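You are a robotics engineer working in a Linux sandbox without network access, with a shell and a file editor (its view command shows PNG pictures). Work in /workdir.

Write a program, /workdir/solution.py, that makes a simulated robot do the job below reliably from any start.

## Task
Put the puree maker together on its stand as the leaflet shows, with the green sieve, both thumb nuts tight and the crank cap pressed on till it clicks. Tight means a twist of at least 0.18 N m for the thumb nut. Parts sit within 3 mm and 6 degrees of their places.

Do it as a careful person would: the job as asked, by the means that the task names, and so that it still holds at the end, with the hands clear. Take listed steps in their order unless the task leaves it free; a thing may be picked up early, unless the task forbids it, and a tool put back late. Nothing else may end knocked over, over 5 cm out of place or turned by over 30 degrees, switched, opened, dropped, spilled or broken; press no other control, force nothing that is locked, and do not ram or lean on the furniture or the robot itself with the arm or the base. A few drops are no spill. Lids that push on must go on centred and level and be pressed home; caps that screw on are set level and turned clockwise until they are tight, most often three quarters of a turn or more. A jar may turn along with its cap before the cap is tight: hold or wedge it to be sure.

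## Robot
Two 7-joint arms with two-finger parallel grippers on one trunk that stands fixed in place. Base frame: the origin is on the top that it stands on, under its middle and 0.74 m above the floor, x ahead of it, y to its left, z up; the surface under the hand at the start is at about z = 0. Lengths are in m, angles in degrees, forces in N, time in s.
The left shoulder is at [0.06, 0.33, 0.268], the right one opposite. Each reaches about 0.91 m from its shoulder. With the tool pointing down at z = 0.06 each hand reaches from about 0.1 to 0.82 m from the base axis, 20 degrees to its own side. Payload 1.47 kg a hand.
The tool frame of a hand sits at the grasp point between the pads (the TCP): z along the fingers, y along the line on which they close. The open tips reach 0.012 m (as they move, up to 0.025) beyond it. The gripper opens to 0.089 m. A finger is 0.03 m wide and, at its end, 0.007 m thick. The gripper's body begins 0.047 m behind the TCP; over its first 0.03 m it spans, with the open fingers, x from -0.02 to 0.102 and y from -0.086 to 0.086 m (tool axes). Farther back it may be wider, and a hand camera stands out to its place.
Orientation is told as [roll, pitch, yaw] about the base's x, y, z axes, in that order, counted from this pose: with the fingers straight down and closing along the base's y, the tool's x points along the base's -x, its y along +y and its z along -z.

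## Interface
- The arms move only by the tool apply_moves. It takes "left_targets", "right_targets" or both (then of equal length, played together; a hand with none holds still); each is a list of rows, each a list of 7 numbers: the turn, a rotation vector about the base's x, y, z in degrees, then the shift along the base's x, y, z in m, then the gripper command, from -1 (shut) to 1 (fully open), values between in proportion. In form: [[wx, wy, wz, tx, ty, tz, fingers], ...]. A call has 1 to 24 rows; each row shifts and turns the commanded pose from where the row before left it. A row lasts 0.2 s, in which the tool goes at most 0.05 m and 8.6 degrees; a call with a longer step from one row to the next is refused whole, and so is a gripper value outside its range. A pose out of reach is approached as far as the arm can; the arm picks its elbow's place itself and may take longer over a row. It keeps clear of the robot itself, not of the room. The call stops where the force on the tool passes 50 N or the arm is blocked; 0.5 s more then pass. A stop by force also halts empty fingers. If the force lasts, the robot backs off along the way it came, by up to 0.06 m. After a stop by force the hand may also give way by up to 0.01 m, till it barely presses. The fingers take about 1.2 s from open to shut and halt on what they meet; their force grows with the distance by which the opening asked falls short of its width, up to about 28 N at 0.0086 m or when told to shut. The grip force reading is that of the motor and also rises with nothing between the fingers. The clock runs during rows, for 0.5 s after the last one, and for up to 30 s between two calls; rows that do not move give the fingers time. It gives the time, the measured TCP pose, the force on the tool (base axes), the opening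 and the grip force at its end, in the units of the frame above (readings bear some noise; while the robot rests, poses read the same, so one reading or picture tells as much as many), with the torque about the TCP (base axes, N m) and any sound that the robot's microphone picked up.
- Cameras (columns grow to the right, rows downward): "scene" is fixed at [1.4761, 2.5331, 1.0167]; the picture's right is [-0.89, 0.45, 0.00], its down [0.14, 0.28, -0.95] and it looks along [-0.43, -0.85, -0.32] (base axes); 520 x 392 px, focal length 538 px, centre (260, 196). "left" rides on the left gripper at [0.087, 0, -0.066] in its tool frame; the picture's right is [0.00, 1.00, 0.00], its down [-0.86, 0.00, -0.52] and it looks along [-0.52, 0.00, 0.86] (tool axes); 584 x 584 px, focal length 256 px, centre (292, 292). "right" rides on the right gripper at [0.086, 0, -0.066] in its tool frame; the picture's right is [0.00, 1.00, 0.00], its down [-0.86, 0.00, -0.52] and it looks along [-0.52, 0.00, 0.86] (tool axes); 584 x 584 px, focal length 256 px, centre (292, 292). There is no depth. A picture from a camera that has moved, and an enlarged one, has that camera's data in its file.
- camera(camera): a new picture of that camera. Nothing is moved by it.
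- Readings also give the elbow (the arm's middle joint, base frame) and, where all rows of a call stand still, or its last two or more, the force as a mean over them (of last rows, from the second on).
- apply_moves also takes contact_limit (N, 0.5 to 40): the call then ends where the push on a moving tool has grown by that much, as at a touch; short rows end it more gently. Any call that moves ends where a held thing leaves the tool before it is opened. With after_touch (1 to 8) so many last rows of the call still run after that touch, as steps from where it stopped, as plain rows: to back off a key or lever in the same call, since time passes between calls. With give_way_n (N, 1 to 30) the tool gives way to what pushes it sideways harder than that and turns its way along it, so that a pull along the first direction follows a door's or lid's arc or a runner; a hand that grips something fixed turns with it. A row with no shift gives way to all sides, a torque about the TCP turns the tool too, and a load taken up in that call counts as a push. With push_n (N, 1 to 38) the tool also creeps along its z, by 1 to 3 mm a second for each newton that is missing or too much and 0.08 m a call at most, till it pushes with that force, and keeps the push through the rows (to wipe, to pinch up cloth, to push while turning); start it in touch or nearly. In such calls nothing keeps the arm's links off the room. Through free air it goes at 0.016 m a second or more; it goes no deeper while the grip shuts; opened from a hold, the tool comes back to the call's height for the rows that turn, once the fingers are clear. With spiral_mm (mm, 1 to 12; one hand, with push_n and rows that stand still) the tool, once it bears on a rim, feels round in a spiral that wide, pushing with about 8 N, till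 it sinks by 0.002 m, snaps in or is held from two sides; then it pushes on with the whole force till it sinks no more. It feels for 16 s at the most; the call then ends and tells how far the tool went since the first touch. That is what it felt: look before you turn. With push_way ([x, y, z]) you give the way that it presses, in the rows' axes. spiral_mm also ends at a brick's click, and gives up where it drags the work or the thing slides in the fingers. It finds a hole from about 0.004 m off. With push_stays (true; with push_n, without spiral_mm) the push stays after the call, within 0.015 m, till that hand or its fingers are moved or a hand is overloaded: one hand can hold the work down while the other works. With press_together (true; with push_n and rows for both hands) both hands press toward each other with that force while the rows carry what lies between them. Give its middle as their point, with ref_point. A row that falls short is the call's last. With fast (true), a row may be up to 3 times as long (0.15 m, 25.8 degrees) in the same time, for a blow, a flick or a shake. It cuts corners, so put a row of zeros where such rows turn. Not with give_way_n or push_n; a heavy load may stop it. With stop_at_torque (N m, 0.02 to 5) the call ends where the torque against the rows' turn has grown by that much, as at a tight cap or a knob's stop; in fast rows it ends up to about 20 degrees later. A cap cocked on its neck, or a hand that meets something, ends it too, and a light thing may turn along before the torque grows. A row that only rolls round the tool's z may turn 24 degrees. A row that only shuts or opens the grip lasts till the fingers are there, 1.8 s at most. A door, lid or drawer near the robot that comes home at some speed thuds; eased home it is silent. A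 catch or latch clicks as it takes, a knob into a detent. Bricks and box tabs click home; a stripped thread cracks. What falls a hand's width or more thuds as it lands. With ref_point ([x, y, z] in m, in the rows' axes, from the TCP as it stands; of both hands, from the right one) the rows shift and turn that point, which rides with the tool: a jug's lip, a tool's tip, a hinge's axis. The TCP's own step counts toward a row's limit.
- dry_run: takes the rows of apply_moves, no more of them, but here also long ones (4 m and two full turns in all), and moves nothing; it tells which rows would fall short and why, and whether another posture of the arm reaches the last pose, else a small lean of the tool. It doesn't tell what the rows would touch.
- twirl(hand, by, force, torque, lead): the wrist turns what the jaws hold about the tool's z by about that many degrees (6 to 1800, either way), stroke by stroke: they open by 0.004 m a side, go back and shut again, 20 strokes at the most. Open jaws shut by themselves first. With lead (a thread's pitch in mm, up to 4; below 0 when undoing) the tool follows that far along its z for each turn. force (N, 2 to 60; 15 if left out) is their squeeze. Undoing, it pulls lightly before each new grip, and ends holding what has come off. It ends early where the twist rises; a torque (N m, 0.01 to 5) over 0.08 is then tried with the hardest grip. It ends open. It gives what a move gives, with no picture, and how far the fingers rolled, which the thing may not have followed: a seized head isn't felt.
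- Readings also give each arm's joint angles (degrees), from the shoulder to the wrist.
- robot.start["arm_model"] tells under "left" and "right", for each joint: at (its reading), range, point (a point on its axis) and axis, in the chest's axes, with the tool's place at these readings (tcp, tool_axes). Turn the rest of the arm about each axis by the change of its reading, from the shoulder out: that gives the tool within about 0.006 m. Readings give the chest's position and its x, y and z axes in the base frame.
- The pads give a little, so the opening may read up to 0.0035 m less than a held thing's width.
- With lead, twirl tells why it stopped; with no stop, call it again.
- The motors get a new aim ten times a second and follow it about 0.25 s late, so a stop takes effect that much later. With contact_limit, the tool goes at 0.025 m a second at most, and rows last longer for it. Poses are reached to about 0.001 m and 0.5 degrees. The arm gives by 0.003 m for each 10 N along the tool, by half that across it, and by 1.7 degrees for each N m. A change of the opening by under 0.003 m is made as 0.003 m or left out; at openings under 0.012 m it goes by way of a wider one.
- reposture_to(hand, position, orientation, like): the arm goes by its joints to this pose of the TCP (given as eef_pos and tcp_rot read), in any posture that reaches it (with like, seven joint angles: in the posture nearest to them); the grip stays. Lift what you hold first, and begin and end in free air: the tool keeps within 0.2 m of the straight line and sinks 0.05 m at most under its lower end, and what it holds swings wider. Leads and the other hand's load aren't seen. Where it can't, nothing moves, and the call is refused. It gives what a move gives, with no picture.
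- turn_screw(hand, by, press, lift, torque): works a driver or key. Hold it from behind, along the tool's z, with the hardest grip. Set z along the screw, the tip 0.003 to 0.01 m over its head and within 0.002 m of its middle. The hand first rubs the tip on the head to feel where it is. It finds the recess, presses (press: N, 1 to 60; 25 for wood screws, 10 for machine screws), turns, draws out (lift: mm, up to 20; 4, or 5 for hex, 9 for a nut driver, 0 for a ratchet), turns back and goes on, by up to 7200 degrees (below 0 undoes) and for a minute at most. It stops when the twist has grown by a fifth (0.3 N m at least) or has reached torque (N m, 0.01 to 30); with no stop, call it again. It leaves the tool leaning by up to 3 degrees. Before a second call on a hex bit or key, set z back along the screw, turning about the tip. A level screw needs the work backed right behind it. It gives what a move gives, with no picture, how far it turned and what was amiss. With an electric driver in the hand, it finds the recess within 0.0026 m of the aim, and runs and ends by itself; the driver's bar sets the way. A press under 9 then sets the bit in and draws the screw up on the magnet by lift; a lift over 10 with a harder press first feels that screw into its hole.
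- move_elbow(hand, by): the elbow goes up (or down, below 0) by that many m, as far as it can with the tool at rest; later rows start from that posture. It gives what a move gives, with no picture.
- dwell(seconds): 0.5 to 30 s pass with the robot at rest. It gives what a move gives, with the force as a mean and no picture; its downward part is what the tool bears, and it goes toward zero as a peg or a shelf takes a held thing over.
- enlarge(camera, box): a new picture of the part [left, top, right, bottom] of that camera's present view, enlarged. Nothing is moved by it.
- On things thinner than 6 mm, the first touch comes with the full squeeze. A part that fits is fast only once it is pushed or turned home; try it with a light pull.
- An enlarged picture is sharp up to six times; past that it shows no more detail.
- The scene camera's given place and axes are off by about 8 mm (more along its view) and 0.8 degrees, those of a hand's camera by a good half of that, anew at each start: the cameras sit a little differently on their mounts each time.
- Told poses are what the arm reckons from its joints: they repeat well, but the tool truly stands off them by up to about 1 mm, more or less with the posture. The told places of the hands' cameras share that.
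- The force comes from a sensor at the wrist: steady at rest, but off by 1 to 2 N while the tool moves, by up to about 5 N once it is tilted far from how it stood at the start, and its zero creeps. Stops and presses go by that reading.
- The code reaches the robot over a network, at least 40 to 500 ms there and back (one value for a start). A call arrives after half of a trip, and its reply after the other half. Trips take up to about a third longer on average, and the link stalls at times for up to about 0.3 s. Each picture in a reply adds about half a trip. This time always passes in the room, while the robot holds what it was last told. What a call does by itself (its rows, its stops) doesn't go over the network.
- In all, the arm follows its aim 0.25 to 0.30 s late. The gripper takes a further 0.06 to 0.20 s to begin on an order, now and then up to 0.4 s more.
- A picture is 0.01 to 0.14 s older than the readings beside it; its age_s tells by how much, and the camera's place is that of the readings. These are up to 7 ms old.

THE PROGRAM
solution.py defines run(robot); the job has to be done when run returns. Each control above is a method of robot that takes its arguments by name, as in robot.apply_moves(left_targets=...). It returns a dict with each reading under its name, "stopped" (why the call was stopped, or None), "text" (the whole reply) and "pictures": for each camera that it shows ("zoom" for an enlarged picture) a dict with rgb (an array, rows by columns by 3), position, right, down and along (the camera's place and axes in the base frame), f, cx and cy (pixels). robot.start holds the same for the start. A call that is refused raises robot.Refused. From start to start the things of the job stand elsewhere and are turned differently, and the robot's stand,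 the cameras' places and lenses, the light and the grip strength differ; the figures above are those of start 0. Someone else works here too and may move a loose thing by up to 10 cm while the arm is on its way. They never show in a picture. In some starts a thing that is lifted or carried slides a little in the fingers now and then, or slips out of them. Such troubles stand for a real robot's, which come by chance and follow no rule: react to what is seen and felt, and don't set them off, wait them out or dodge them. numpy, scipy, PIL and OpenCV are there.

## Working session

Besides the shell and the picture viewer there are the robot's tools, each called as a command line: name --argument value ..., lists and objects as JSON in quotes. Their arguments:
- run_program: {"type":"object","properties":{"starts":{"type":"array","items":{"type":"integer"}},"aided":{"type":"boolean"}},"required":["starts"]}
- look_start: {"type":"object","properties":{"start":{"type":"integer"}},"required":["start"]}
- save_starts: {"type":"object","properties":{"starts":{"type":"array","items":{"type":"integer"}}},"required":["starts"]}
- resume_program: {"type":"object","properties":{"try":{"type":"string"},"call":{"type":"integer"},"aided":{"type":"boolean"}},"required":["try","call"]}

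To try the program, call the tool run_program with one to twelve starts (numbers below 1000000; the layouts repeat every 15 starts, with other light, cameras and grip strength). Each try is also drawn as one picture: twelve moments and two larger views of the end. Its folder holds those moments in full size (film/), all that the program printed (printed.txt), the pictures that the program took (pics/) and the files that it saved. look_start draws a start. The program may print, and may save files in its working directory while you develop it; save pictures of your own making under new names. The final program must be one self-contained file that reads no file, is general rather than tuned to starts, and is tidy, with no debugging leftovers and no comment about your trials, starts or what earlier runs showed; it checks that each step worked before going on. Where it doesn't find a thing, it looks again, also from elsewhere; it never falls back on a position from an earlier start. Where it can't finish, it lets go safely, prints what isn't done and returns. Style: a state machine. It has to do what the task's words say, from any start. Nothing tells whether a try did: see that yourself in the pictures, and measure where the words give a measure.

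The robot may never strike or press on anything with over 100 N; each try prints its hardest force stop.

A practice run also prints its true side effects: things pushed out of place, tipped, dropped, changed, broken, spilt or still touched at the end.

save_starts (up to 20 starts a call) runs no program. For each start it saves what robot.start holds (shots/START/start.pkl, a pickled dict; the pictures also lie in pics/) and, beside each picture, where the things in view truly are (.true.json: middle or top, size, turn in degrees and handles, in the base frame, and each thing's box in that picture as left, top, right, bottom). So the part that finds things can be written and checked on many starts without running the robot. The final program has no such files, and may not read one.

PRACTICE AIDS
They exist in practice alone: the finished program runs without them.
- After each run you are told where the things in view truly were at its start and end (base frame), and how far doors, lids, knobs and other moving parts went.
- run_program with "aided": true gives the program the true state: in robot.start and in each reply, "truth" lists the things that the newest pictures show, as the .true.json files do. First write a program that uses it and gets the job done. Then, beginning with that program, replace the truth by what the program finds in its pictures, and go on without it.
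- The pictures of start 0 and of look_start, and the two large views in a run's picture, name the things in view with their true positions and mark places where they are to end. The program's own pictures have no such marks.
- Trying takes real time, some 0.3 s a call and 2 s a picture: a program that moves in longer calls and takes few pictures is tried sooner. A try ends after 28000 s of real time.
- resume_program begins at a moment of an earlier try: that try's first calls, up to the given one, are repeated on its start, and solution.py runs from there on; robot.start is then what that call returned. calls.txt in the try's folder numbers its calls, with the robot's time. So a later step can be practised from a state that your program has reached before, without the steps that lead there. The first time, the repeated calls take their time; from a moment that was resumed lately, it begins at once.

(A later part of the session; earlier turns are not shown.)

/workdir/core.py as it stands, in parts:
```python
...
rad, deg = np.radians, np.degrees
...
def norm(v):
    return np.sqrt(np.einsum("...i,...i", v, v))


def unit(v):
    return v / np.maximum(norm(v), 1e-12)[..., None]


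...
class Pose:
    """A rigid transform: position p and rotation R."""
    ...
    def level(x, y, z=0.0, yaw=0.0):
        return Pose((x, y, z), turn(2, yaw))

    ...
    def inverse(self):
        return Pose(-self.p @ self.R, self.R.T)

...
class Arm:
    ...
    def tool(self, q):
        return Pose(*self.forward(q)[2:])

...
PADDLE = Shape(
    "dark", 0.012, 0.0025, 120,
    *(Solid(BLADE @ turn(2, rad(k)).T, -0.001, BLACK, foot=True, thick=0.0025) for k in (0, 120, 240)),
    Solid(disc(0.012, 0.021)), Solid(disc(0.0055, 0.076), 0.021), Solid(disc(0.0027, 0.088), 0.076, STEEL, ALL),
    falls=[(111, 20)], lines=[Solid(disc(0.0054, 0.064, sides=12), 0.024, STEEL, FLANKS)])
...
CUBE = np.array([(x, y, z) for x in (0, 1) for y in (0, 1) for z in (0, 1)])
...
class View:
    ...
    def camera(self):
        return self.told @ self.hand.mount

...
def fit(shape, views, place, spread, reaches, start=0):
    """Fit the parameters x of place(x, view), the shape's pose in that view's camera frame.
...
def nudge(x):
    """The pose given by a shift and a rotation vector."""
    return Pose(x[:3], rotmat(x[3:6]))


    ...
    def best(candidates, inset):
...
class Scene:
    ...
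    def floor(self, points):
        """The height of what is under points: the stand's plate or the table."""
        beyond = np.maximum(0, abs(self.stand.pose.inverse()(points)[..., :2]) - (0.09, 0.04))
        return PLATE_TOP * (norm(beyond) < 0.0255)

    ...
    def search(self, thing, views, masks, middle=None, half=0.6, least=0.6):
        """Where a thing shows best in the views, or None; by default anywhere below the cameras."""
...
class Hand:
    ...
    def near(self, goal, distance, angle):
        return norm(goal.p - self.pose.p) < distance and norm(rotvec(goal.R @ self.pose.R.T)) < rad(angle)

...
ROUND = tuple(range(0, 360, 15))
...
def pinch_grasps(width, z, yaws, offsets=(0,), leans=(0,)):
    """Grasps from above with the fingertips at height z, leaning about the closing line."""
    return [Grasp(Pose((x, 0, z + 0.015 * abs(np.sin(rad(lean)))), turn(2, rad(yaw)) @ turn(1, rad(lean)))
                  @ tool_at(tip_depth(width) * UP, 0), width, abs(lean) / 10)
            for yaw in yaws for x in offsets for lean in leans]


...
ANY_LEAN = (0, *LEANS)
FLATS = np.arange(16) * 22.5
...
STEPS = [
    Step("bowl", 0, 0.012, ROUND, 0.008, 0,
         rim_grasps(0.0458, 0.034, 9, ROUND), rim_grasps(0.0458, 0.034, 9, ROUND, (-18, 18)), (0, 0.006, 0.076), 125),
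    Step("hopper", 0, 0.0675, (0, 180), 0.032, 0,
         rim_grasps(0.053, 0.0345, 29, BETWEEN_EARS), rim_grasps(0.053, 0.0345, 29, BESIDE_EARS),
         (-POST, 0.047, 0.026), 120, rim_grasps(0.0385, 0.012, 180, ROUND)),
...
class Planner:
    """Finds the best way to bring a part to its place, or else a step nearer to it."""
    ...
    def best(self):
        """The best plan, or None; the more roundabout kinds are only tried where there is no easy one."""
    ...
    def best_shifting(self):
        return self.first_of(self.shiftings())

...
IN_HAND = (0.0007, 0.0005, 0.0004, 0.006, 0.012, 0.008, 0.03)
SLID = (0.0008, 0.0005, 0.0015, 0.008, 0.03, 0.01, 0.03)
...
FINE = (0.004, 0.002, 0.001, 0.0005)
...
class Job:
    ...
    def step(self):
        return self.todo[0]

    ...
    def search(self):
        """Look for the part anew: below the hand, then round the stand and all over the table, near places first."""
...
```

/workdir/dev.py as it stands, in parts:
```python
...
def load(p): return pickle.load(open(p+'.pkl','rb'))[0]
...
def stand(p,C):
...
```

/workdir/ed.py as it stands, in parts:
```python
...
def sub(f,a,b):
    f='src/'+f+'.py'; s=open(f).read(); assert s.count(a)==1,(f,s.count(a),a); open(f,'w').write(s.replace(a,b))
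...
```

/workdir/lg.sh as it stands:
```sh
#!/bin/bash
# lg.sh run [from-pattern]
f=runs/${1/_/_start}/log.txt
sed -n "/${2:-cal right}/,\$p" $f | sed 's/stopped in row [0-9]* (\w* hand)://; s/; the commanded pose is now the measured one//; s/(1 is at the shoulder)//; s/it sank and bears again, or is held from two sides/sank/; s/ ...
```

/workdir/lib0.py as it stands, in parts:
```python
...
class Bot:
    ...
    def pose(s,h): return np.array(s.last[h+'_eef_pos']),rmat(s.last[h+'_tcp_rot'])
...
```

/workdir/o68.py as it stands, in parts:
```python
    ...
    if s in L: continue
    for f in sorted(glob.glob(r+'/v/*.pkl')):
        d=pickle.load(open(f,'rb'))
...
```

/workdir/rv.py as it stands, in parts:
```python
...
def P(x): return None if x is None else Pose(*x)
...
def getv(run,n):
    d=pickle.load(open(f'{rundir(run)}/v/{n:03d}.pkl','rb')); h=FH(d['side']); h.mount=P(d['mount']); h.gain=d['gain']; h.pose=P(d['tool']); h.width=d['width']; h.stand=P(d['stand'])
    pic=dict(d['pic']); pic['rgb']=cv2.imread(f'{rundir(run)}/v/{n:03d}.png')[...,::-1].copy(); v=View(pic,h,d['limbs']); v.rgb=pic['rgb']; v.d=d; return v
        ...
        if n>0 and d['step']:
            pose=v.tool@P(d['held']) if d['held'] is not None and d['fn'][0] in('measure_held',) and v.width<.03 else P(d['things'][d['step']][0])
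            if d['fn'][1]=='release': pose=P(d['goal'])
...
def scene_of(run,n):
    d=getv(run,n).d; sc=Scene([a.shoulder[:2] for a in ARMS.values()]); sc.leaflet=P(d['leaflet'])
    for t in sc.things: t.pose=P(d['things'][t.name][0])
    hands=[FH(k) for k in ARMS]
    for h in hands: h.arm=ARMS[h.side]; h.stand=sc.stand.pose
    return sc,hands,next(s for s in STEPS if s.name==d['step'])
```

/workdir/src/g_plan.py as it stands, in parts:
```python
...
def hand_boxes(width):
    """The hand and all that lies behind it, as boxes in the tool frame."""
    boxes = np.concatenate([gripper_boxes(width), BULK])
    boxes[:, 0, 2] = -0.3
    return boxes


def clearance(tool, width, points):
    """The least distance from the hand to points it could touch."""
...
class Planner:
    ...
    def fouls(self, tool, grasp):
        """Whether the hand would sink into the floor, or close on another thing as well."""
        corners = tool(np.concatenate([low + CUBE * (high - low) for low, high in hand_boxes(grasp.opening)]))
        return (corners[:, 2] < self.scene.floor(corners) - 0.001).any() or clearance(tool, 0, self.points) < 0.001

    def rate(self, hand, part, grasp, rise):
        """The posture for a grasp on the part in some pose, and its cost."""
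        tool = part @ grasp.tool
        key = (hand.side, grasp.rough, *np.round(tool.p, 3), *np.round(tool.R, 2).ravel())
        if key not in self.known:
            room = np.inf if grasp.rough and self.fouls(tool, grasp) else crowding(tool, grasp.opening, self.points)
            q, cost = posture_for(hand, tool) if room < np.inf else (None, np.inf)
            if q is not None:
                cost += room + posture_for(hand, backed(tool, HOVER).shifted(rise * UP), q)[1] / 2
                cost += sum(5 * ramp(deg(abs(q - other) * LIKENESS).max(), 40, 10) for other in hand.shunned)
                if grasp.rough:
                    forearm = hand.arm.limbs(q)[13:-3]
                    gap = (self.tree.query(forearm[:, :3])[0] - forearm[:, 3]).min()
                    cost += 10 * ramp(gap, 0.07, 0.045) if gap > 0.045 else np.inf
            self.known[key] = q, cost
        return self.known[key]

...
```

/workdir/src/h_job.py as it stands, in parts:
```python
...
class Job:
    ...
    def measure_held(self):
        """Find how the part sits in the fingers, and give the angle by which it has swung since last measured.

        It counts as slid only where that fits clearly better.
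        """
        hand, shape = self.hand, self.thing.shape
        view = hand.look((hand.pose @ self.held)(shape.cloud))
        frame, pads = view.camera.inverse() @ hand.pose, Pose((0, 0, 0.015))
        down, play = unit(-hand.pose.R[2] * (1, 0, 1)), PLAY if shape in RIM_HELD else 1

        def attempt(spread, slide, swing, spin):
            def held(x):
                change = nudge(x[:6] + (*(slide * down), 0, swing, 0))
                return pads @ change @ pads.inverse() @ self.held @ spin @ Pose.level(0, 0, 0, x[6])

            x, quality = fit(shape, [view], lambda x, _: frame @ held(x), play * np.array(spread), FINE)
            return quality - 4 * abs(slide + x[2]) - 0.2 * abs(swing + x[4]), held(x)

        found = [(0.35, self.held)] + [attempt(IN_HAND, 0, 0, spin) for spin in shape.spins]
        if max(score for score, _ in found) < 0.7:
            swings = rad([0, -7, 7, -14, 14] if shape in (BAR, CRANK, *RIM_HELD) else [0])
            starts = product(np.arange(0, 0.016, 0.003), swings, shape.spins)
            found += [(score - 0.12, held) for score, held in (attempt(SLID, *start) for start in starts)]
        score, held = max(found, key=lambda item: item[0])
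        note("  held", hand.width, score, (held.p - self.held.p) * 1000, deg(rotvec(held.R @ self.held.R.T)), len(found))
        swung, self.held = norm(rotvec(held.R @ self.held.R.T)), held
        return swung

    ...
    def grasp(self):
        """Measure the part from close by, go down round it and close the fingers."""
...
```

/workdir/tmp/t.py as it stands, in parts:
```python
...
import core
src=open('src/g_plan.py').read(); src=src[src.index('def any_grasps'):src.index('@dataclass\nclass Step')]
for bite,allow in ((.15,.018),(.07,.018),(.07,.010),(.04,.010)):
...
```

View /workdir/tmp/a.png

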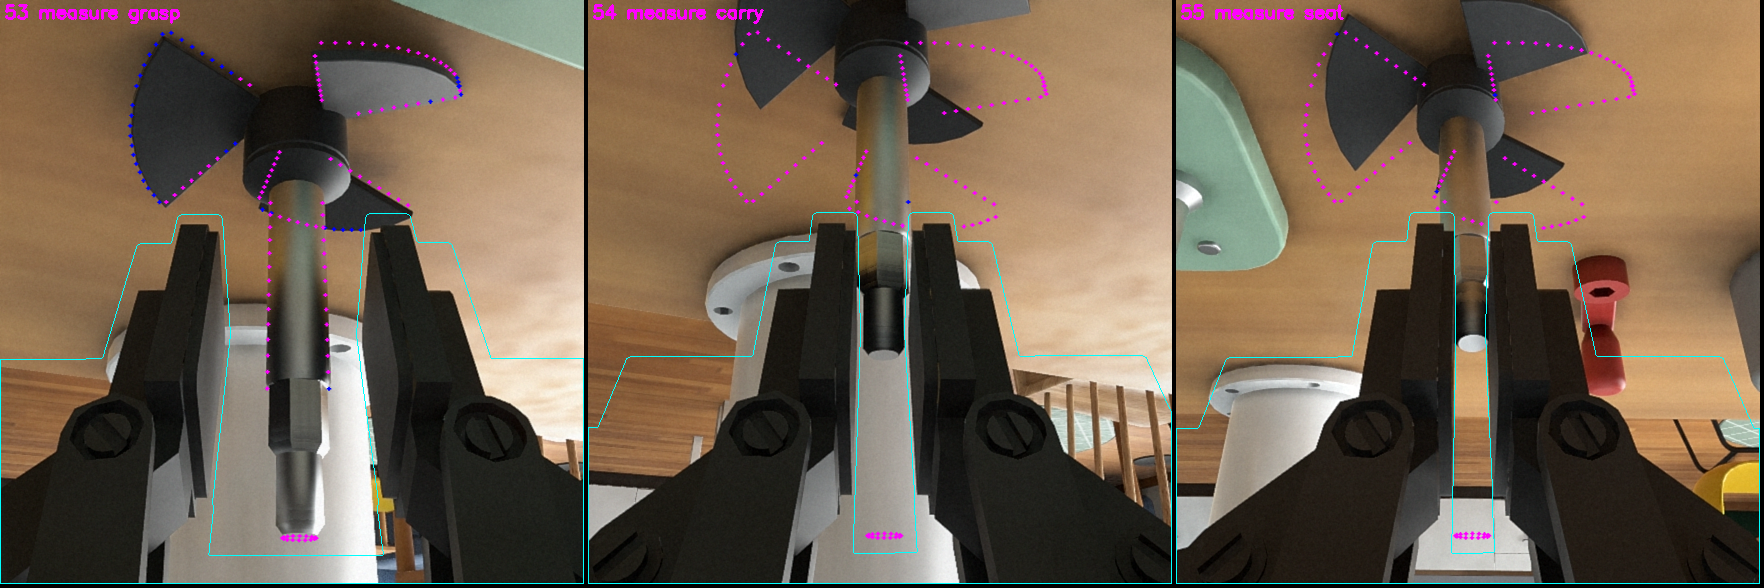

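```bash
cd /workdir && cat > o76.py <<'EOF'
from rv import *
import os
def held_fit(view,shape,held0,far,cap):
    hand=view.hand
    frame, pads = view.camera.inverse() @ hand.pose, Pose((0, 0, 0.015))
    down, play = unit(-hand.pose.R[2] * (1, 0, 1)), 1
    def attempt(spread, slide, swing, spin):
        def held(x):
            change = nudge(x[:6] + (*(slide * down), 0, swing, 0))
            return pads @ change @ pads.inverse() @ held0 @ spin @ Pose.level(0, 0, 0, x[6])
        x, quality = fit(shape, [view], lambda x, _: frame @ held(x), play * np.array(spread), FINE)
        return quality, slide + x[2], x[4], held(x)
    a=[attempt(IN_HAND,0,0,s) for s in shape.spins]
    b=[attempt(SLID,sl,0,s) for sl in np.arange(0,far,0.003) for s in shape.spins]
    return a,b
rows=[]
for r in sorted(glob.glob('runs/0[23]*_start*')):
    if not os.path.isdir(r+'/v') or r<'runs/026': continue
    for f in sorted(glob.glob(r+'/v/*.pkl')):
        d=pickle.load(open(f,'rb'))
        if d['step']=='paddle' and d['fn'][0]=='measure_held' and d['held'] is not None:
            run=r[5:].replace('_start','_'); n=int(f[-7:-4])
            try: v=getv(run,n)
            except Exception as e: continue
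            a,b=held_fit(v,PADDLE,P(d['held']),0.04,0)
            qa=max(x[0] for x in a); near=max((x for x in b if x[1]<0.0165),key=lambda x:x[0]); far=max((x for x in b if x[1]>=0.0165),key=lambda x:x[0])
            print(run,n,d['fn'][1],f'w {d["width"]:.4f} in-hand {qa:.2f} near {near[0]:.2f} @{near[1]*1000:.1f} far {far[0]:.2f} @{far[1]*1000:.1f}',flush=True)
EOF
export OMP_NUM_THREADS=1; time python3 o76.py > tmp/o76.txt; wc -l tmp/o76.txt; awk '$7<0.62 || $12>0.35' tmp/o76.txt
```

```text
76 tmp/o76.txt
036_194 50 seat w 0.0116 in-hand 0.57 near 0.59 @0.1 far 0.18 @17.2
039_225 54 carry w 0.0112 in-hand 0.00 near 0.11 @15.8 far 0.59 @28.9
039_225 55 seat w 0.0080 in-hand 0.06 near 0.20 @7.4 far 0.14 @19.8
039_226 102 seat w 0.0117 in-hand 0.60 near 0.66 @1.0 far 0.20 @30.3
039_230 101 seat w 0.0120 in-hand 0.60 near 0.63 @0.6 far 0.29 @18.0
039_231 172 carry w 0.0120 in-hand 0.58 near 0.61 @0.2 far 0.15 @31.5
039_231 173 seat w 0.0120 in-hand 0.59 near 0.61 @0.1 far 0.27 @17.1
039_232 111 carry w 0.0120 in-hand 0.59 near 0.58 @0.9 far 0.12 @24.3
real	0m23.386s
user	0m22.107s
sys	0m0.240s
```

```bash
cd /workdir && cat > tmp/e1.py <<'EOF'
from ed import *
sub('src/g_plan.py','''        """Whether the hand would sink into the floor, or close on another thing as well."""
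        corners = tool(np.concatenate([low + CUBE * (high - low) for low, high in hand_boxes(grasp.opening)]))
        return (corners[:, 2] < self.scene.floor(corners) - 0.001).any() or clearance(tool, 0, self.points) < 0.001
''','''        """Whether the hand would sink into the floor or, in a rough grasp, close on another thing as well."""
        corners = tool(np.concatenate([low + CUBE * (high - low) for low, high in hand_boxes(grasp.opening)]))
        sinks = (corners[:, 2] < self.scene.floor(corners) - 0.001).any()
        return sinks or grasp.rough and clearance(tool, 0, self.points) < 0.001
''')
sub('src/g_plan.py','''room = np.inf if grasp.rough and self.fouls(tool, grasp) else''','''room = np.inf if self.fouls(tool, grasp) else''')
sub('src/h_job.py','''return quality - 4 * abs(slide + x[2]) - 0.2''','''return quality - 4 * min(abs(slide + x[2]), 0.015) - 0.2''')
sub('src/h_job.py','''starts = product(np.arange(0, 0.016, 0.003), swings, shape.spins)''','''starts = product(np.arange(0, 0.04 if shape is PADDLE else 0.016, 0.003), swings, shape.spins)''')
EOF
PYTHONPATH=. python3 tmp/e1.py; cat ed.py; grep -n "fouls\|PADDLE else\|min(abs" src/*.py; cat o69.py; cat t_tight.py
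```

```text
import re
def sub(f,a,b):
    f='src/'+f+'.py'; s=open(f).read(); assert s.count(a)==1,(f,s.count(a),a); open(f,'w').write(s.replace(a,b))
def body(name,new,f='h_job'):
    f='src/'+f+'.py'; s=open(f).read()
    m=re.search(r'(?ms)^    def %s\(self.*?(?=^\n(    def|    @|    #|\n(def|class|#|@) ?)|\Z)'%name,s); open(f,'w').write(s[:m.start()]+new.lstrip('\n')+s[m.end():])
def func(f,name,new):
    f='src/'+f+'.py'; s=open(f).read()
    m=re.search(r'(?ms)^def %s\(.*?(?=^\n\n\S|\Z)'%name,s); open(f,'w').write(s[:m.start()]+new.lstrip('\n')+s[m.end():])
src/g_plan.py:248:    def fouls(self, tool, grasp):
src/g_plan.py:258:            room = np.inf if grasp.rough and self.fouls(tool, grasp) else crowding(tool, grasp.opening, self.points)
# planner through the whole job on drawn layouts
from rv import *
from multiprocessing import Pool
L={s:({k:Pose(*p) for k,p in T.items()},Pose(*l)) for s,(T,l) in pickle.load(open('tmp/layouts.pkl','rb')).items()}
FEET=[a.shoulder[:2] for a in ARMS.values()]
LOOSE=[s.name for s in STEPS]
def gaps(T,leaf):
    C={k:p(SH[k].cloud)[:,:2] for k,p in T.items()}
    g=min(cKDTree(C[a]).query(C[b])[0].min() for a in LOOSE for b in LOOSE if a<b)
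    allc=np.concatenate([C[k] for k in LOOSE])
    return dict(part=g,stand=cKDTree(C['stand']).query(allc)[0].min(),foot=min(norm(allc-f).min() for f in FEET),mast=norm(allc).min(),
        leaf=-leaf.inverse()(np.c_[allc,0*allc[:,0]])[abs(leaf.inverse()(np.c_[allc,0*allc[:,0]])[:,1])<.21][:,0].max(),
        reach=max(min(norm(T[k].p[:2]-f) for f in FEET) for k in LOOSE),back=min(T[k].p[0] for k in LOOSE))
STANCES=[(.3075,.195,-135),(.3,-.188,-45)]*3+[(.23,.205,-90),(.18,.105,-90),(.23,.105,-90),(.18,.205,-90),(.23,.005,-90),(.18,.005,-90),(.28,.105,-90),(.23,-.095,-90)]
def drawn(seed):
    rng=np.random.default_rng(seed); x,y,a=STANCES[seed%len(STANCES)]; st=Pose.level(x,y,0,rad(a))
    rel=lambda s,p:L[s][0]['stand'].inverse()@p
    leaf=st@Pose.level(rng.uniform(-.1,.11),rng.uniform(.21,.27),0,rad(rng.uniform(82,98)))
    while True:
        T={'stand':st,'crock':st@rel(0,L[0][0]['crock']),'red sieve':st@rel(0,L[0][0]['red sieve'])}
        for k in ['hopper']+[k for k in LOOSE if k!='hopper']:
            for _ in range(300):
                s=rng.integers(15); p=st((rel(s,L[s][0][k]).p+np.r_[rng.normal(0,.035,2),0])); p=Pose.level(p[0],p[1],0,rng.uniform(0,6.28))
                c=p(SH[k].cloud)*(1,1,0); l=leaf.inverse()(c)
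                if (min(norm(c[:,:2]-f).min() for f in FEET)>.074 and norm(c).min()>.065 and p.p[0]>0 and not ((l[:,0]>-.02)&(abs(l[:,1])<.23)).any()
                    and (norm(np.maximum(0,abs(st.inverse()(c)[:,:2])-(.09,.04))).min()>.026)
                    and all(cKDTree(q(SH[o].cloud)[:,:2]).query(c[:,:2])[0].min()>.025 and norm(q.p-p.p)>min(.04,SH[o].radius)+.02 and (o not in('hopper','bowl','red sieve','green sieve') or norm(c-q.p).min()>.05) for o,q in T.items() if o!='stand')):
                    T[k]=p; break
        if len(T)==12: return T,leaf
def build(T,leaf):
    j=Job.__new__(Job); j.hands=[FH(k) for k in ARMS]; j.scene=sc=Scene(FEET); sc.leaflet=leaf
    for t in sc.things: t.pose=T[t.name]
    for h in j.hands: h.stand=T['stand']
    j.todo=list(STEPS); j.set_aside=[]; j.plan=j.held=None; j.tries=j.doubts=0
    return j
def one(seed):
    T,leaf=drawn(seed) if seed>=100 else L[seed]; j=build(T,leaf); sc=j.scene; out=[]; worst=0; t0=time.process_time()
    for h in j.hands:
        o=sc.stand.pose.p-h.arm.shoulder
        cs=[posture_for(h,tool_at(sc.stand.pose.p+z*UP,np.arctan2(o[1],o[0])+np.pi+rad(way)))[1] for way,z in ((-120,.34),(-120,.3),(-40,.21),(40,.3),(120,.21))]
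        if max(cs)>12: out.append(f'CAL {h.side} {np.round(cs)}')
    j.todo[:0]=early_steps(sc,j.hands); state=j.choose
    try:
        while state:
            if state==j.choose: state=j.choose()
            elif state==j.next_step: state=j.next_step()
            elif state==j.approach:
                p=j.plan; worst=max(worst,p.cost)
                if p.aside or p.cost>9: out.append(f"{j.step.name.split()[-1]} {'rough' if p.grasp.rough else 'aside' if p.aside else ''} {p.cost:.0f}")
                j.thing.pose=p.goal
                if p.aside: state=j.choose if j.step.yaws else j.next_step
                else: j.thing.mounted=True; state=j.next_step
            else: raise Trouble('no plan')
    except Trouble as e: out.append(f'FAIL {j.step.name} {e}'); worst=99
    return seed,T['stand'].p[:2].round(2).tolist(),round(worst,1),out,round(time.process_time()-t0)
if __name__=='__main__':
    if sys.argv[1]=='gaps':
        for s in range(15): print(s,{k:round(float(v),3) for k,v in gaps(*L[s]).items()})
    else:
        for r in Pool(2).imap(one,range(int(sys.argv[1]),int(sys.argv[2]))): print(*r,flush=True)
# first lay nuts, cap and crank in tight spots by the plate, then do the whole job afresh
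_cal=Job.calibrate; _next=Job.next_step; _free=Scene.free_spots; _aside=Planner.settings_aside
_ph={'on':None,'goal':{}}
def _spots(j,step,rng):
    sc=j.scene; th=sc[step.name]; keep=th.pose; st=sc.stand.pose; out=[]
    others=np.concatenate([t.cloud for t in sc.things if t.pose and t is not th and t is not sc.stand]+[sc.columns,sc.leaflet(LEAFLET_CLOUD)])[:,:2]
    for _ in range(400):
        if len(out)>=14: break
        x,y=rng.uniform(-.135,.135),rng.choice([-1,1])*rng.uniform(.03,.09)
        p=st@Pose.level(x,y,0,rng.uniform(0,6.28)); c=p(th.shape.cloud)
        g=norm(np.maximum(0,abs(st.inverse()(c)[:,:2])-(.09,.04))).min()-.025
        if not .002<g<.009 or cKDTree(others).query(c[:,:2])[0].min()<.025: continue
        th.pose=p; plan=Planner(replace(step,yaws=()),sc,j.hands).best(); th.pose=keep
        pl=Planner(replace(step,yaws=()),sc,j.hands)
        goals=[(p.shifted(.011*UP)@Pose.level(0,0,0,a),0) for a in (rad(np.arange(0,360,45)) if th.shape is not CRANK else [0])]
        put=pl.first_of(q for h in j.hands for q in pl.plans(h,step.grasps+step.spare,goals))
        if put and put.cost<16: out.append((plan.cost if plan else 100,p,goals))
    return max(out,key=lambda o:o[0]) if out else None
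def calibrate(j):
    nxt=_cal(j)
    if nxt==j.choose and _ph['on'] is None:
        _ph['on']=True; rng=np.random.default_rng(int(abs(j.hands[0].mount.p[0])*1e7)); todo=[]; keep={}
        for step in (STEPS[5],STEPS[6],STEPS[8]):
            th=j.scene[step.name]
            if th.pose and (o:=_spots(j,step,rng)):
                note('TIGHT',step.name,o[0],j.scene.stand.pose.inverse()(o[1].p)*1e3); _ph['goal'][step.name]=o[2]; todo.append(replace(step,yaws=())); keep[th]=th.pose; th.pose=o[1]
        for th,p in keep.items(): th.pose=p
        j.todo=todo+[None]
    return nxt
def next_step(j):
    if _ph['on'] and j.todo[1] is None:
        _ph['on']=False; j.park(j.hand); j.todo=list(STEPS); j.scene=Scene(j.scene.feet); j.tries=0; j.plan=None; j.set_aside=[]
        for h in j.hands: h.shunned.clear()
        note('AFRESH'); return afresh
    return _next(j)
def afresh():
    j=_JOB[0]; j.views=[]
    for hand in j.hands:
        hand.set_opening(.089); hand.mount=Pose()
        j.views+=[hand.look() for way in (60,5,-50) if j.travel(hand,rad([way*SIDES[hand.side],-55,0,133,0,71,0]))]
    j.scene.find_stand(j.views); return j.calibrate
def settings_aside(pl,grasps):
    if _ph['on'] and pl.step.name in _ph['goal'] and _JOB[0].todo[-1] is None:
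        return (q for h in pl.hands for q in pl.plans(h,grasps,_ph['goal'][pl.step.name]))
    return _aside(pl,grasps)
Job.calibrate=calibrate; Job.next_step=next_step; Planner.settings_aside=settings_asideTraceback (most recent call last):
  File "/workdir/tmp/e1.py", line 2, in <module>
    sub('src/g_plan.py','''        """Whether the hand would sink into the floor, or close on another thing as well."""
    ~~~^^^^^^^^^^^^^^^^^^^^^^^^^^^^^^^^^^^^^^^^^^^^^^^^^^^^^^^^^^^^^^^^^^^^^^^^^^^^^^^^^^^^^^^^^^^^^^^^^^^^^^^^^^^^^^^^
            corners = tool(np.concatenate([low + CUBE * (high - low) for low, high in hand_boxes(grasp.opening)]))
            ^^^^^^^^^^^^^^^^^^^^^^^^^^^^^^^^^^^^^^^^^^^^^^^^^^^^^^^^^^^^^^^^^^^^^^^^^^^^^^^^^^^^^^^^^^^^^^^^^^^^^^
    ...<4 lines>...
            return sinks or grasp.rough and clearance(tool, 0, self.points) < 0.001
            ^^^^^^^^^^^^^^^^^^^^^^^^^^^^^^^^^^^^^^^^^^^^^^^^^^^^^^^^^^^^^^^^^^^^^^^
    ''')
    ^^^^
  File "/workdir/ed.py", line 3, in sub
    f='src/'+f+'.py'; s=open(f).read(); assert s.count(a)==1,(f,s.count(a),a); open(f,'w').write(s.replace(a,b))
                        ~~~~^^^
FileNotFoundError: [Errno 2] No such file or directory: 'src/src/g_plan.py.py'
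```

```bash
cd /workdir && ./lg.sh 039_238 "missing" 200 | grep -v "\* dry" | tail -60 | cut -c1-170
```

```text
658s c455 v99   down [0.19 0.23] 0.11 0.92
661s c458 v100   held 0.0267 0.94 [0.19 1.3 0.42] [-0.07 0.08 1.2] 4
667s c460 v100   carried True 0.0300 [-21 -1 24 -4 -8 7 4]
667s c461 v101   held 0.0267 0.94 [-0.20 0.06 0.22] [-0.06 -0.15 -0.17] 4
670s c463 v101   touch [-0.29 -0.86 9.0] [0.20 0.60 0.10]
674s c464 v101    * apply_moves  sank {'the right': [0.0002, -0.0019, -0.0094]}
675s c465 v101   SPIRAL [0.01 -2.7 -0.41] [0.30 -1.00 3.3]
739s c466 v101    * twirl  {'fingers rolled': 1040.0, 'strokes': 7}
739s c466 v101   twirl [-0.83 -1.7 4.3] 161.5 0.0413 [0.70 0.30 -0.90]
801s c467 v101    * twirl  {'fingers rolled': 900.0, 'strokes': 6}
801s c467 v101   twirl [-0.73 -0.99 3.0] 161.5 0.0413 [0.40 0.40 -1.1]
837s c468 v101    * twirl the twist at the wrist rose to the torque asked for {'fingers rolled': 246.0, 'strokes': 4}
837s c468 v101   twirl [-0.53 -0.99 2.2] 10.7 0.0413 [0.70 0.40 -0.60]
839s c471 v102   check [-0.24 -0.23 -1.2] [0.10 -0.16 16.0] 0.94
843s c474 v103   search 0 [0.17 0.23 -0.00]
862s c484 v106   match 0.64
862s c484 v106   EXAMINE 3  0 0 [0.16 0.23 0.00] 36.0
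862s c485 v107   search 0 [0.16 0.23 0.0162]
874s c491 v110   match 0.56
874s c491 v110   EXAMINE 3  180 0 [0.16 0.23 0.0162] 0.00
874s c492 v111   search 0 [0.16 0.23 0.0162]
886s c498 v114   match 0.64
886s c498 v114   EXAMINE 3  0 0 [0.16 0.23 0.00] 36.0
886s c499 v115   search 0 [0.16 0.23 0.0162]
898s c505 v118   match 0.60
898s c505 v118   EXAMINE 3  180 0 [0.16 0.23 0.0162] 0.00
898s c506 v119   search 0 [0.16 0.23 0.0162]
911s c512 v122   match 0.59
911s c512 v122   EXAMINE 3  0 0 [0.16 0.23 0.00] 36.0
911s c513 v123   search 0 [0.16 0.23 0.0162]
923s c519 v126   match 0.60
923s c519 v126   EXAMINE 3  180 0 [0.16 0.23 0.0162] 0.00
923s c520 v127   search 0 [0.16 0.23 0.0162]
936s c526 v130   match 0.59
936s c526 v130   EXAMINE 3  180 0 [0.16 0.23 0.0162] 0.00
936s c527 v131   search 0 [0.16 0.23 0.0000]
948s c533 v134   match 0.67
948s c533 v134   EXAMINE 3  0 0 [0.16 0.23 0.00] 36.0
948s c534 v135   search 0 [0.16 0.23 0.0162]
960s c540 v138   match 0.61
960s c540 v138   EXAMINE 3  180 0 [0.16 0.23 0.0162] 0.00
960s c541 v139   search 0 [0.16 0.22 0.0143]
973s c547 v142   match 0.68
973s c547 v142   EXAMINE 3  180 0 [0.17 0.23 0.0162] 0.00
973s c548 v143   search 0 [0.16 0.23 -0.00]
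986s c554 v146   match 0.66
986s c554 v146   EXAMINE 3  0 0 [0.16 0.23 0.00] 36.0
986s c555 v147   search 0 [0.16 0.23 -0.0000]
998s c561 v150   match 0.66
998s c561 v150   EXAMINE 3  180 0 [0.16 0.23 0.0162] 0.00
998s c562 v151   search 0 [0.16 0.24 0.0162]
1010s c568 v154   match 0.56
1010s c568 v154   EXAMINE 3  180 0 [0.16 0.23 0.0162] 0.00
1010s c569 v155   search 0 [0.16 0.23 0.0162]
1023s c575 v158   match 0.61
1023s c575 v158   EXAMINE 3  180 0 [0.16 0.23 0.0162] 0.00
1023s c576 v159   search 0 [0.16 0.23 0.0162]
1035s c582 v162   match 0.67
1035s c582 v162   EXAMINE 3  180 0 [0.17 0.23 0.0162] 0.00
1045s c585 v162 end
```

```bash
cd /workdir && sed -i "s#'src/g_plan.py'#'g_plan'#; s#'src/h_job.py'#'h_job'#" tmp/e1.py && PYTHONPATH=. python3 tmp/e1.py && grep -n "fouls\|PADDLE else\|min(abs" src/*.py && python3 build.py t_dev.py >/dev/null; export OMP_NUM_THREADS=1; python3 rv.py 039_238 103 104 105 106 107 108 109 110
```

```text
src/g_plan.py:248:    def fouls(self, tool, grasp):
src/g_plan.py:259:            room = np.inf if self.fouls(tool, grasp) else crowding(tool, grasp.opening, self.points)
src/h_job.py:141:            return quality - 4 * min(abs(slide + x[2]), 0.015) - 0.2 * abs(swing + x[4]), held(x)
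src/h_job.py:146:            starts = product(np.arange(0, 0.04 if shape is PADDLE else 0.016, 0.003), swings, shape.spins)
```

View /workdir/tmp/a.png

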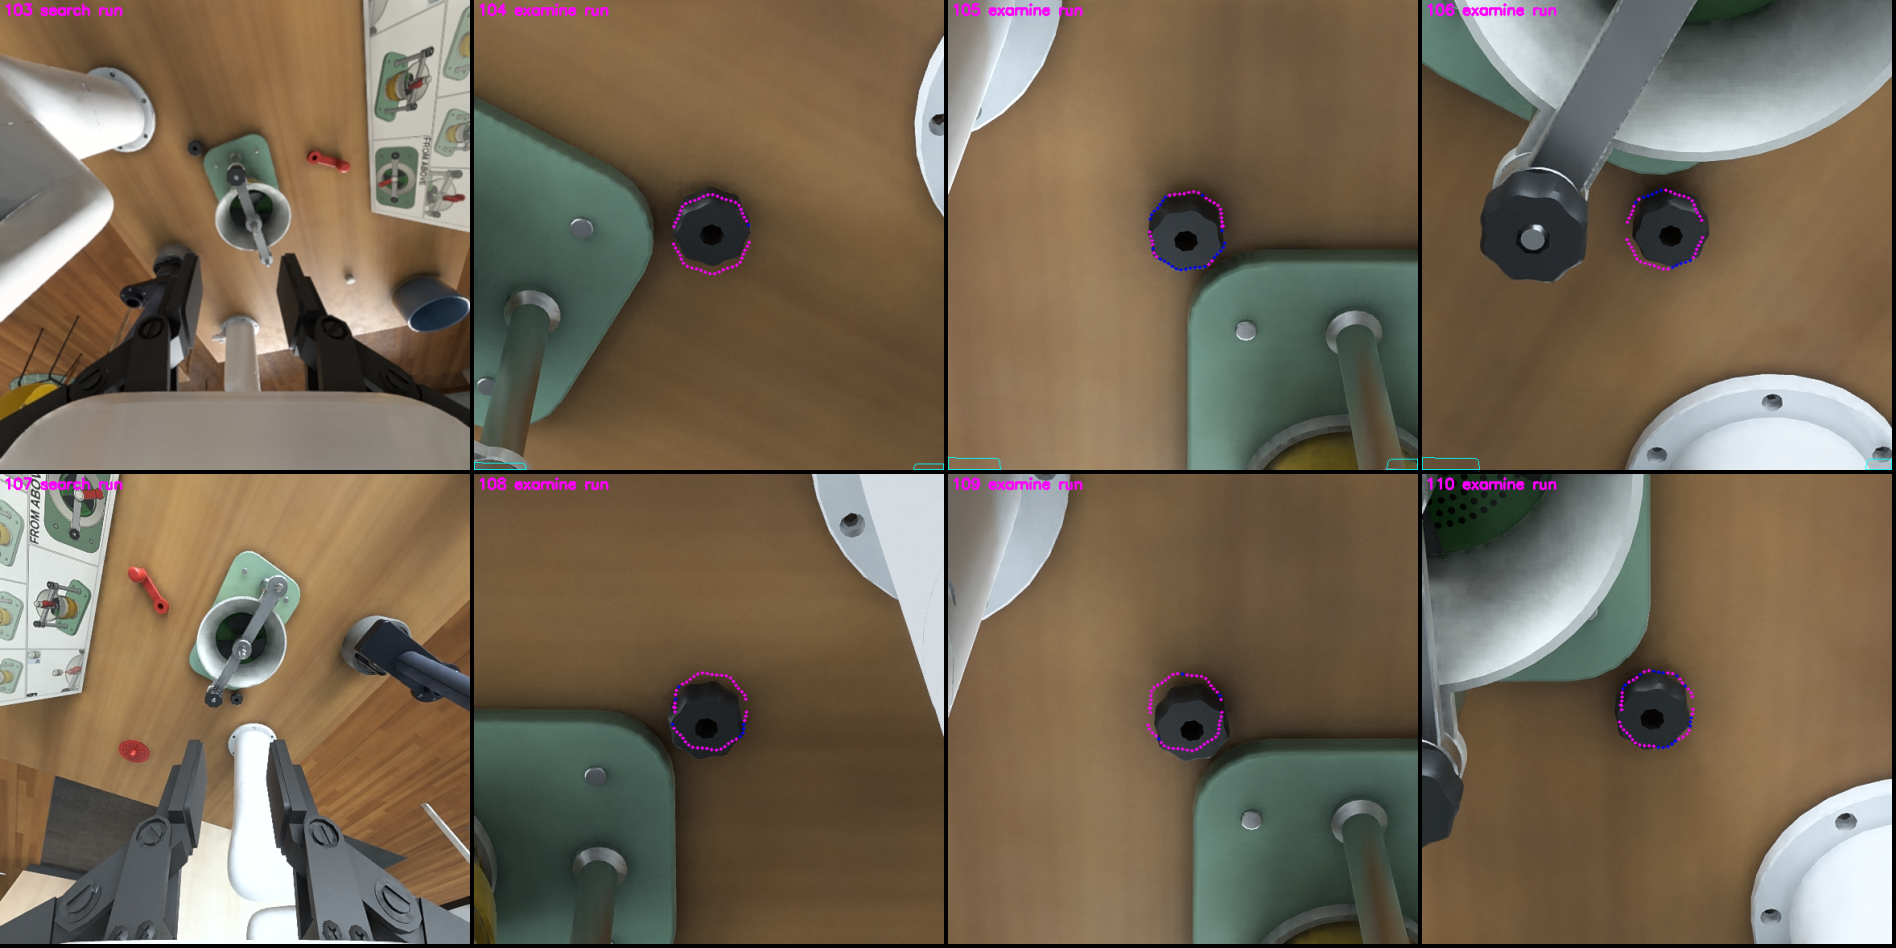

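```bash
cd /workdir && grep -n "missing\|TIGHT\|AFRESH\|NUT" runs/039_start238/log.txt | cut -c1-200; grep -n "missing\|TIGHT\|AFRESH\|CAP\|blocked" runs/039_start233/log.txt | cut -c1-200 | head -24; cat > o77.py <<'EOF'
from rv import *
import core
def rep(run,n,name,pose=None):
    sc,hands,_=scene_of(run,n); step=next(s for s in STEPS if s.name==name); th=sc[name]
    if pose: th.pose=pose
    print(run,n,name,th.pose.p,sc.stand.pose.inverse()(th.pose.p))
    w=step.grasps[0].width; yaws=FLATS if 'nut' in name else ROUND
    for tag,spare in (('now',step.spare),('off6',step.spare+pinch_grasps(w,.004,yaws,(-.006,.006),ANY_LEAN)),('off9',step.spare+pinch_grasps(w,.004,yaws,(-.009,.009),ANY_LEAN)),
            ('lean',step.spare+pinch_grasps(w,.004,yaws,(0,),(-36,-48,36)))):
        for aside in (0,1):
            t=time.process_time(); st=replace(step,spare=spare,**({'yaws':()} if aside else {})); pl=Planner(st,sc,hands); p=pl.best()
            print('  ',tag,aside,p and (round(p.cost,1),p.hand.side,p.aside,p.grasp.tool.p,round(180-deg(p.grasp.tool.tilt))),round(time.process_time()-t,1))
    p=Planner(step,sc,hands).best_shifting(); print('   shift',p and p.cost)
if __name__=='__main__':
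    rep(sys.argv[1],int(sys.argv[2]),sys.argv[3])
EOF
export OMP_NUM_THREADS=1; python3 o77.py 039_238 102 "second thumb nut"
```

```text
4:73s c42 v14 missing () early ()
5:73s c42 v14 TIGHT first thumb nut 100 [-128.0 -64.8 0.00]
6:73s c42 v14 TIGHT second thumb nut 13.6 [-33.0 84.2 0.00]
7:73s c42 v14 TIGHT crank cap 26.4 [60.4 -84.1 0.00]
8:122s c51 v15 FIRST THUMB NUT right cost 10.6 aside 13 [95 -12 -17 167 12 33 40] [58 35 20 103 3 44 85] ()
82:152s c131 v16 FIRST THUMB NUT left cost 14.6 aside 13 [-23 20 -56 143 9 24 -105] [17 -76 -74 176 -68 89 25] ()
90:197s c158 v22 SECOND THUMB NUT right cost 0.29 aside 0 [27 16 -2 134 1 30 -140] [58 27 3 114 -2 39 -120] ()
104:260s c204 v33 AFRESH
108:326s c245 v47 missing () early (first thumb nut, crank cap)
109:365s c254 v48 FIRST THUMB NUT right cost 13.8 aside 13 [45 33 13 107 5 48 55] [43 23 -1 120 6 49 15] ()
172:649s c448 v97 FIRST THUMB NUT right cost 0.40  0 [47 16 -2 134 1 30 20] [70 19 2 105 -1 56 20] ()
4:68s c42 v14 missing () early ()
5:68s c42 v14 TIGHT first thumb nut 100 [62.2 -84.0 0.00]
6:68s c42 v14 TIGHT second thumb nut 100 [-41.6 -86.2 0.00]
7:68s c42 v14 TIGHT crank cap 14.5 [-128.6 63.0 0.00]
42:365s c191 v43 CRANK CAP right cost 7.9 aside 0 [15 -5 12 163 3 22 10] [72 37 0 98 0 46 25] (MOVED second thumb nut)
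43:368s c193 v44 CRANK CAP right cost 7.9 aside 0 [14 -5 14 163 3 22 10] [72 37 0 98 0 46 25] ()
50:400s c217 v49 AFRESH
54:466s c258 v63 missing (crank cap) early (first thumb nut, second thumb nut)
72:630s c338 v76   blocked [-1.2 -0.48 -5.9] [0.13 -0.48 -0.09] [1.00 -0.30 2.0]
75:659s c356 v78   blocked [0.23 -0.40 -6.5] [0.42 -0.26 0.11] [-0.60 0.60 2.0]
84:758s c409 v84   blocked [0.12 -0.13 -6.7] [-0.00 -0.39 0.08] [-0.50 1.4 2.7]
94:804s c436 v86   blocked [-0.47 -0.68 -6.1] [-0.03 -0.58 0.04] [0.80 -0.30 1.2]
97:833s c454 v88   blocked [-0.16 -0.67 -6.7] [-0.10 0.00 0.17] [-0.90 0.20 1.5]
100:854s c467 v90   blocked [-0.05 0.65 -7.0] [-0.10 0.00 0.09] [0.00 0.10 0.30]
110:901s c494 v92   blocked [-0.36 -0.07 -5.9] [0.09 -0.20 0.14] [0.50 -0.30 1.00]
113:921s c507 v94   blocked [-0.21 0.97 -6.7] [-0.02 -0.29 -0.04] [-0.20 0.20 1.4]
116:950s c525 v96   blocked [-0.07 -1.1 -7.1] [-0.02 -0.29 0.16] [1.00 0.80 1.3]
119:967s c538 v98   blocked [0.07 0.27 -7.3] [0.07 0.17 -0.10] [-0.30 1.1 1.6]
122:986s c551 v100   blocked [1.7 0.53 -6.5] [0.00 0.10 0.03] [-0.50 -0.90 1.5]
125:1006s c564 v102   blocked [-0.55 0.27 -6.7] [-0.21 -0.19 -0.06] [-0.10 0.30 1.7]
249:1884s c938 v185 CRANK CAP left cost 20.1 aside 24 [129 -76 81 176 63 93 -45] [-55 33 3 104 -5 67 -5] ()
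252:1896s c942 v185 CRANK CAP left cost 12.3 FALLEN 0.00 0.00 lean 45.0 0.0230 [0.12 -0.1000 0.00] [-127 -6 -54 165 -4 64 5] [-59 44 -16 92 -9 85 -25]
262:1944s c963 v185 CRANK CAP left cost 15.8 FALLEN 0.00 0.00 lean 45.0 0.02 [0.36 0.10 0.00] [-147 -4 -22 165 -5 64 0] [-69 36 22 108 7 79 25]
265:1950s c966 v185 CRANK CAP left cost 18.7 FALLEN 0.00 0.00 lean 45.0 0.0230 [0.12 -0.1000 0.00] [-127 -6 -54 165 -4 64 5] [-59 44 -16 92 -9 85 -25]
039_238 102 second thumb nut [ 0.1651  0.2315 -0.    ] [-0.1274 -0.0644 -0.    ]
   now 0 None 0.7
   now 1 None 0.6
   off6 0 None 0.9
   off6 1 None 0.7
   off9 0 None 0.8
   off9 1 None 0.6
   lean 0 None 0.7
   lean 1 None 0.5
   shift None
```

```bash
cd /workdir && export OMP_NUM_THREADS=1; cat > o78.py <<'EOF'
from o77 import *
import re
from multiprocessing import Pool
def one(r):
    L=[l for l in open(r+'/log.txt') if ' missing ' in l]
    if len(L)<2: return ''
    n=int(re.search(r' v(\d+) ',L[1])[1])+1; run=r[5:].replace('_start','_'); out=''
    sc,hands,_=scene_of(run,n)
    for name in ('first thumb nut','second thumb nut','crank cap'):
        step=next(s for s in STEPS if s.name==name); th=sc[name]
        if not th.pose: continue
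        l=sc.stand.pose.inverse()(th.pose.p); g=norm(np.maximum(0,abs(l[:2])-(.09,.04)))-.025-th.shape.radius
        if g>.02: continue
        w=step.grasps[0].width; yaws=FLATS if 'nut' in name else ROUND; res=[]
        for tag,spare in (('now',step.spare),('off6',step.spare+pinch_grasps(w,.004,yaws,(-.006,.006),ANY_LEAN)),('high',step.spare+pinch_grasps(w,.0125,yaws,(0,),ANY_LEAN))):
            pl=Planner(replace(step,spare=spare,yaws=()),sc,hands); p=pl.best(); res.append(p and round(p.cost,1))
        p=Planner(step,sc,hands).best_shifting(); res.append(p and round(p.cost,1))
        out+=f'{run} {name} {(l[:2]*1000).round()} gap {g*1000:.0f} {res}\n'
    return out
for o in Pool(2).imap(one,sorted(glob.glob('runs/039_*'))): print(o.replace('np.float64',''),end='')
EOF
time python3 o78.py; python3 o69.py gaps
```

```text
039_225 first thumb nut [-133.  -35.] gap 4 [None, None, (6.7), None]
039_225 second thumb nut [-18.  80.] gap 1 [(11.0), (9.1), (4.6), (4.4)]
039_225 crank cap [-62. -80.] gap 4 [None, None, (5.7), None]
039_226 first thumb nut [-51. -90.] gap 11 [(11.1), (11.1), (6.0), (4.6)]
039_226 second thumb nut [131. -54.] gap 4 [(7.2), (5.9), (4.7), (2.4)]
039_226 crank cap [-4. 81.] gap 5 [(14.3), (10.1), (6.0), (5.0)]
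039_227 first thumb nut [ 38. -86.] gap 6 [(10.7), (9.7), (5.2), (5.3)]
039_227 second thumb nut [-96.  80.] gap 2 [(11.5), (11.3), (6.2), (6.7)]
039_228 first thumb nut [ 71. -79.] gap -0 [(16.8), (14.6), (5.1), (6.1)]
039_228 second thumb nut [-131.   33.] gap 2 [None, (15.4), (9.3), (20.1)]
039_228 crank cap [-42.  82.] gap 6 [(15.1), (7.2), (4.8), (0.2)]
039_229 first thumb nut [-35. -80.] gap 1 [None, None, (4.7), (6.6)]
039_229 crank cap [ 26. -86.] gap 9 [(9.8), (6.5), (4.7), (0.2)]
039_230 first thumb nut [ 64. -83.] gap 4 [None, (15.9), (6.0), (7.2)]
039_230 second thumb nut [-124.  -63.] gap 2 [None, (10.5), (6.0), (8.6)]
039_230 crank cap [  7. -84.] gap 7 [(12.7), (10.2), (5.3), (1.9)]
039_231 first thumb nut [61. 76.] gap -3 [None, None, (4.7), None]
039_231 second thumb nut [-88.  83.] gap 4 [None, None, (8.4), None]
039_231 crank cap [-53. -80.] gap 3 [None, (13.8), (5.0), (4.1)]
039_232 first thumb nut [-43. -87.] gap 8 [(14.2), (8.9), (6.3), (5.2)]
039_232 second thumb nut [ 60. -83.] gap 4 [(19.3), (19.3), (7.4), (3.7)]
039_232 crank cap [-101.  -76.] gap 2 [(34.6), (20.3), (12.3), (1.7)]
039_233 first thumb nut [-42. -84.] gap 5 [None, (9.8), (6.2), (5.5)]
039_233 second thumb nut [ 62. -82.] gap 2 [None, None, (7.0), (8.1)]
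039_234 first thumb nut [-128.  -61.] gap 4 [None, (14.8), (6.1), (12.5)]
039_234 crank cap [-76.  80.] gap 4 [None, None, (6.6), (9.4)]
039_237 first thumb nut [-20.  81.] gap 2 [(16.3), (12.5), (5.4), (16.1)]
039_237 second thumb nut [ 51. -88.] gap 9 [(10.0), (7.4), (4.7), (3.4)]
039_237 crank cap [-128.  -61.] gap 7 [(19.8), (15.4), (7.0), (3.0)]
039_238 first thumb nut [-30.  84.] gap 5 [(13.8), (7.0), (4.7), (3.6)]
039_238 second thumb nut [-126.  -66.] gap 5 [None, None, (26.1), None]
039_238 crank cap [ 65. -86.] gap 9 [(9.5), (9.5), (4.8), (0.6)]
0 {'part': 0.025, 'stand': 0.001, 'foot': 0.129, 'mast': 0.1, 'leaf': 0.121, 'reach': 0.439, 'back': 0.078}
1 {'part': 0.053, 'stand': 0.001, 'foot': 0.128, 'mast': 0.114, 'leaf': 0.029, 'reach': 0.574, 'back': 0.104}
2 {'part': 0.04, 'stand': 0.003, 'foot': 0.177, 'mast': 0.075, 'leaf': 0.107, 'reach': 0.463, 'back': 0.094}
3 {'part': 0.035, 'stand': 0.008, 'foot': 0.11, 'mast': 0.108, 'leaf': 0.067, 'reach': 0.35, 'back': 0.05}
4 {'part': 0.027, 'stand': 0.016, 'foot': 0.109, 'mast': 0.151, 'leaf': 0.049, 'reach': 0.538, 'back': 0.098}
5 {'part': 0.029, 'stand': 0.006, 'foot': 0.154, 'mast': 0.099, 'leaf': 0.028, 'reach': 0.489, 'back': 0.098}
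6 {'part': 0.041, 'stand': 0.026, 'foot': 0.152, 'mast': 0.1, 'leaf': 0.051, 'reach': 0.599, 'back': 0.003}
7 {'part': 0.05, 'stand': 0.001, 'foot': 0.098, 'mast': 0.074, 'leaf': 0.156, 'reach': 0.564, 'back': 0.016}
8 {'part': 0.059, 'stand': 0.0, 'foot': 0.074, 'mast': 0.163, 'leaf': 0.058, 'reach': 0.41, 'back': 0.024}
9 {'part': 0.054, 'stand': 0.027, 'foot': 0.129, 'mast': 0.181, 'leaf': 0.046, 'reach': 0.473, 'back': 0.116}
10 {'part': 0.033, 'stand': 0.001, 'foot': 0.155, 'mast': 0.095, 'leaf': 0.08, 'reach': 0.581, 'back': 0.088}
11 {'part': 0.035, 'stand': 0.029, 'foot': 0.122, 'mast': 0.114, 'leaf': 0.044, 'reach': 0.488, 'back': 0.023}
12 {'part': 0.046, 'stand': 0.001, 'foot': 0.104, 'mast': 0.1, 'leaf': 0.051, 'reach': 0.642, 'back': 0.09}
13 {'part': 0.053, 'stand': 0.014, 'foot': 0.117, 'mast': 0.103, 'leaf': 0.049, 'reach': 0.446, 'back': 0.077}
14 {'part': 0.047, 'stand': 0.018, 'foot': 0.178, 'mast': 0.086, 'leaf': 0.02, 'reach': 0.495, 'back': 0.116}
real	2m13.573s
user	4m23.100s
sys	0m0.200s
```

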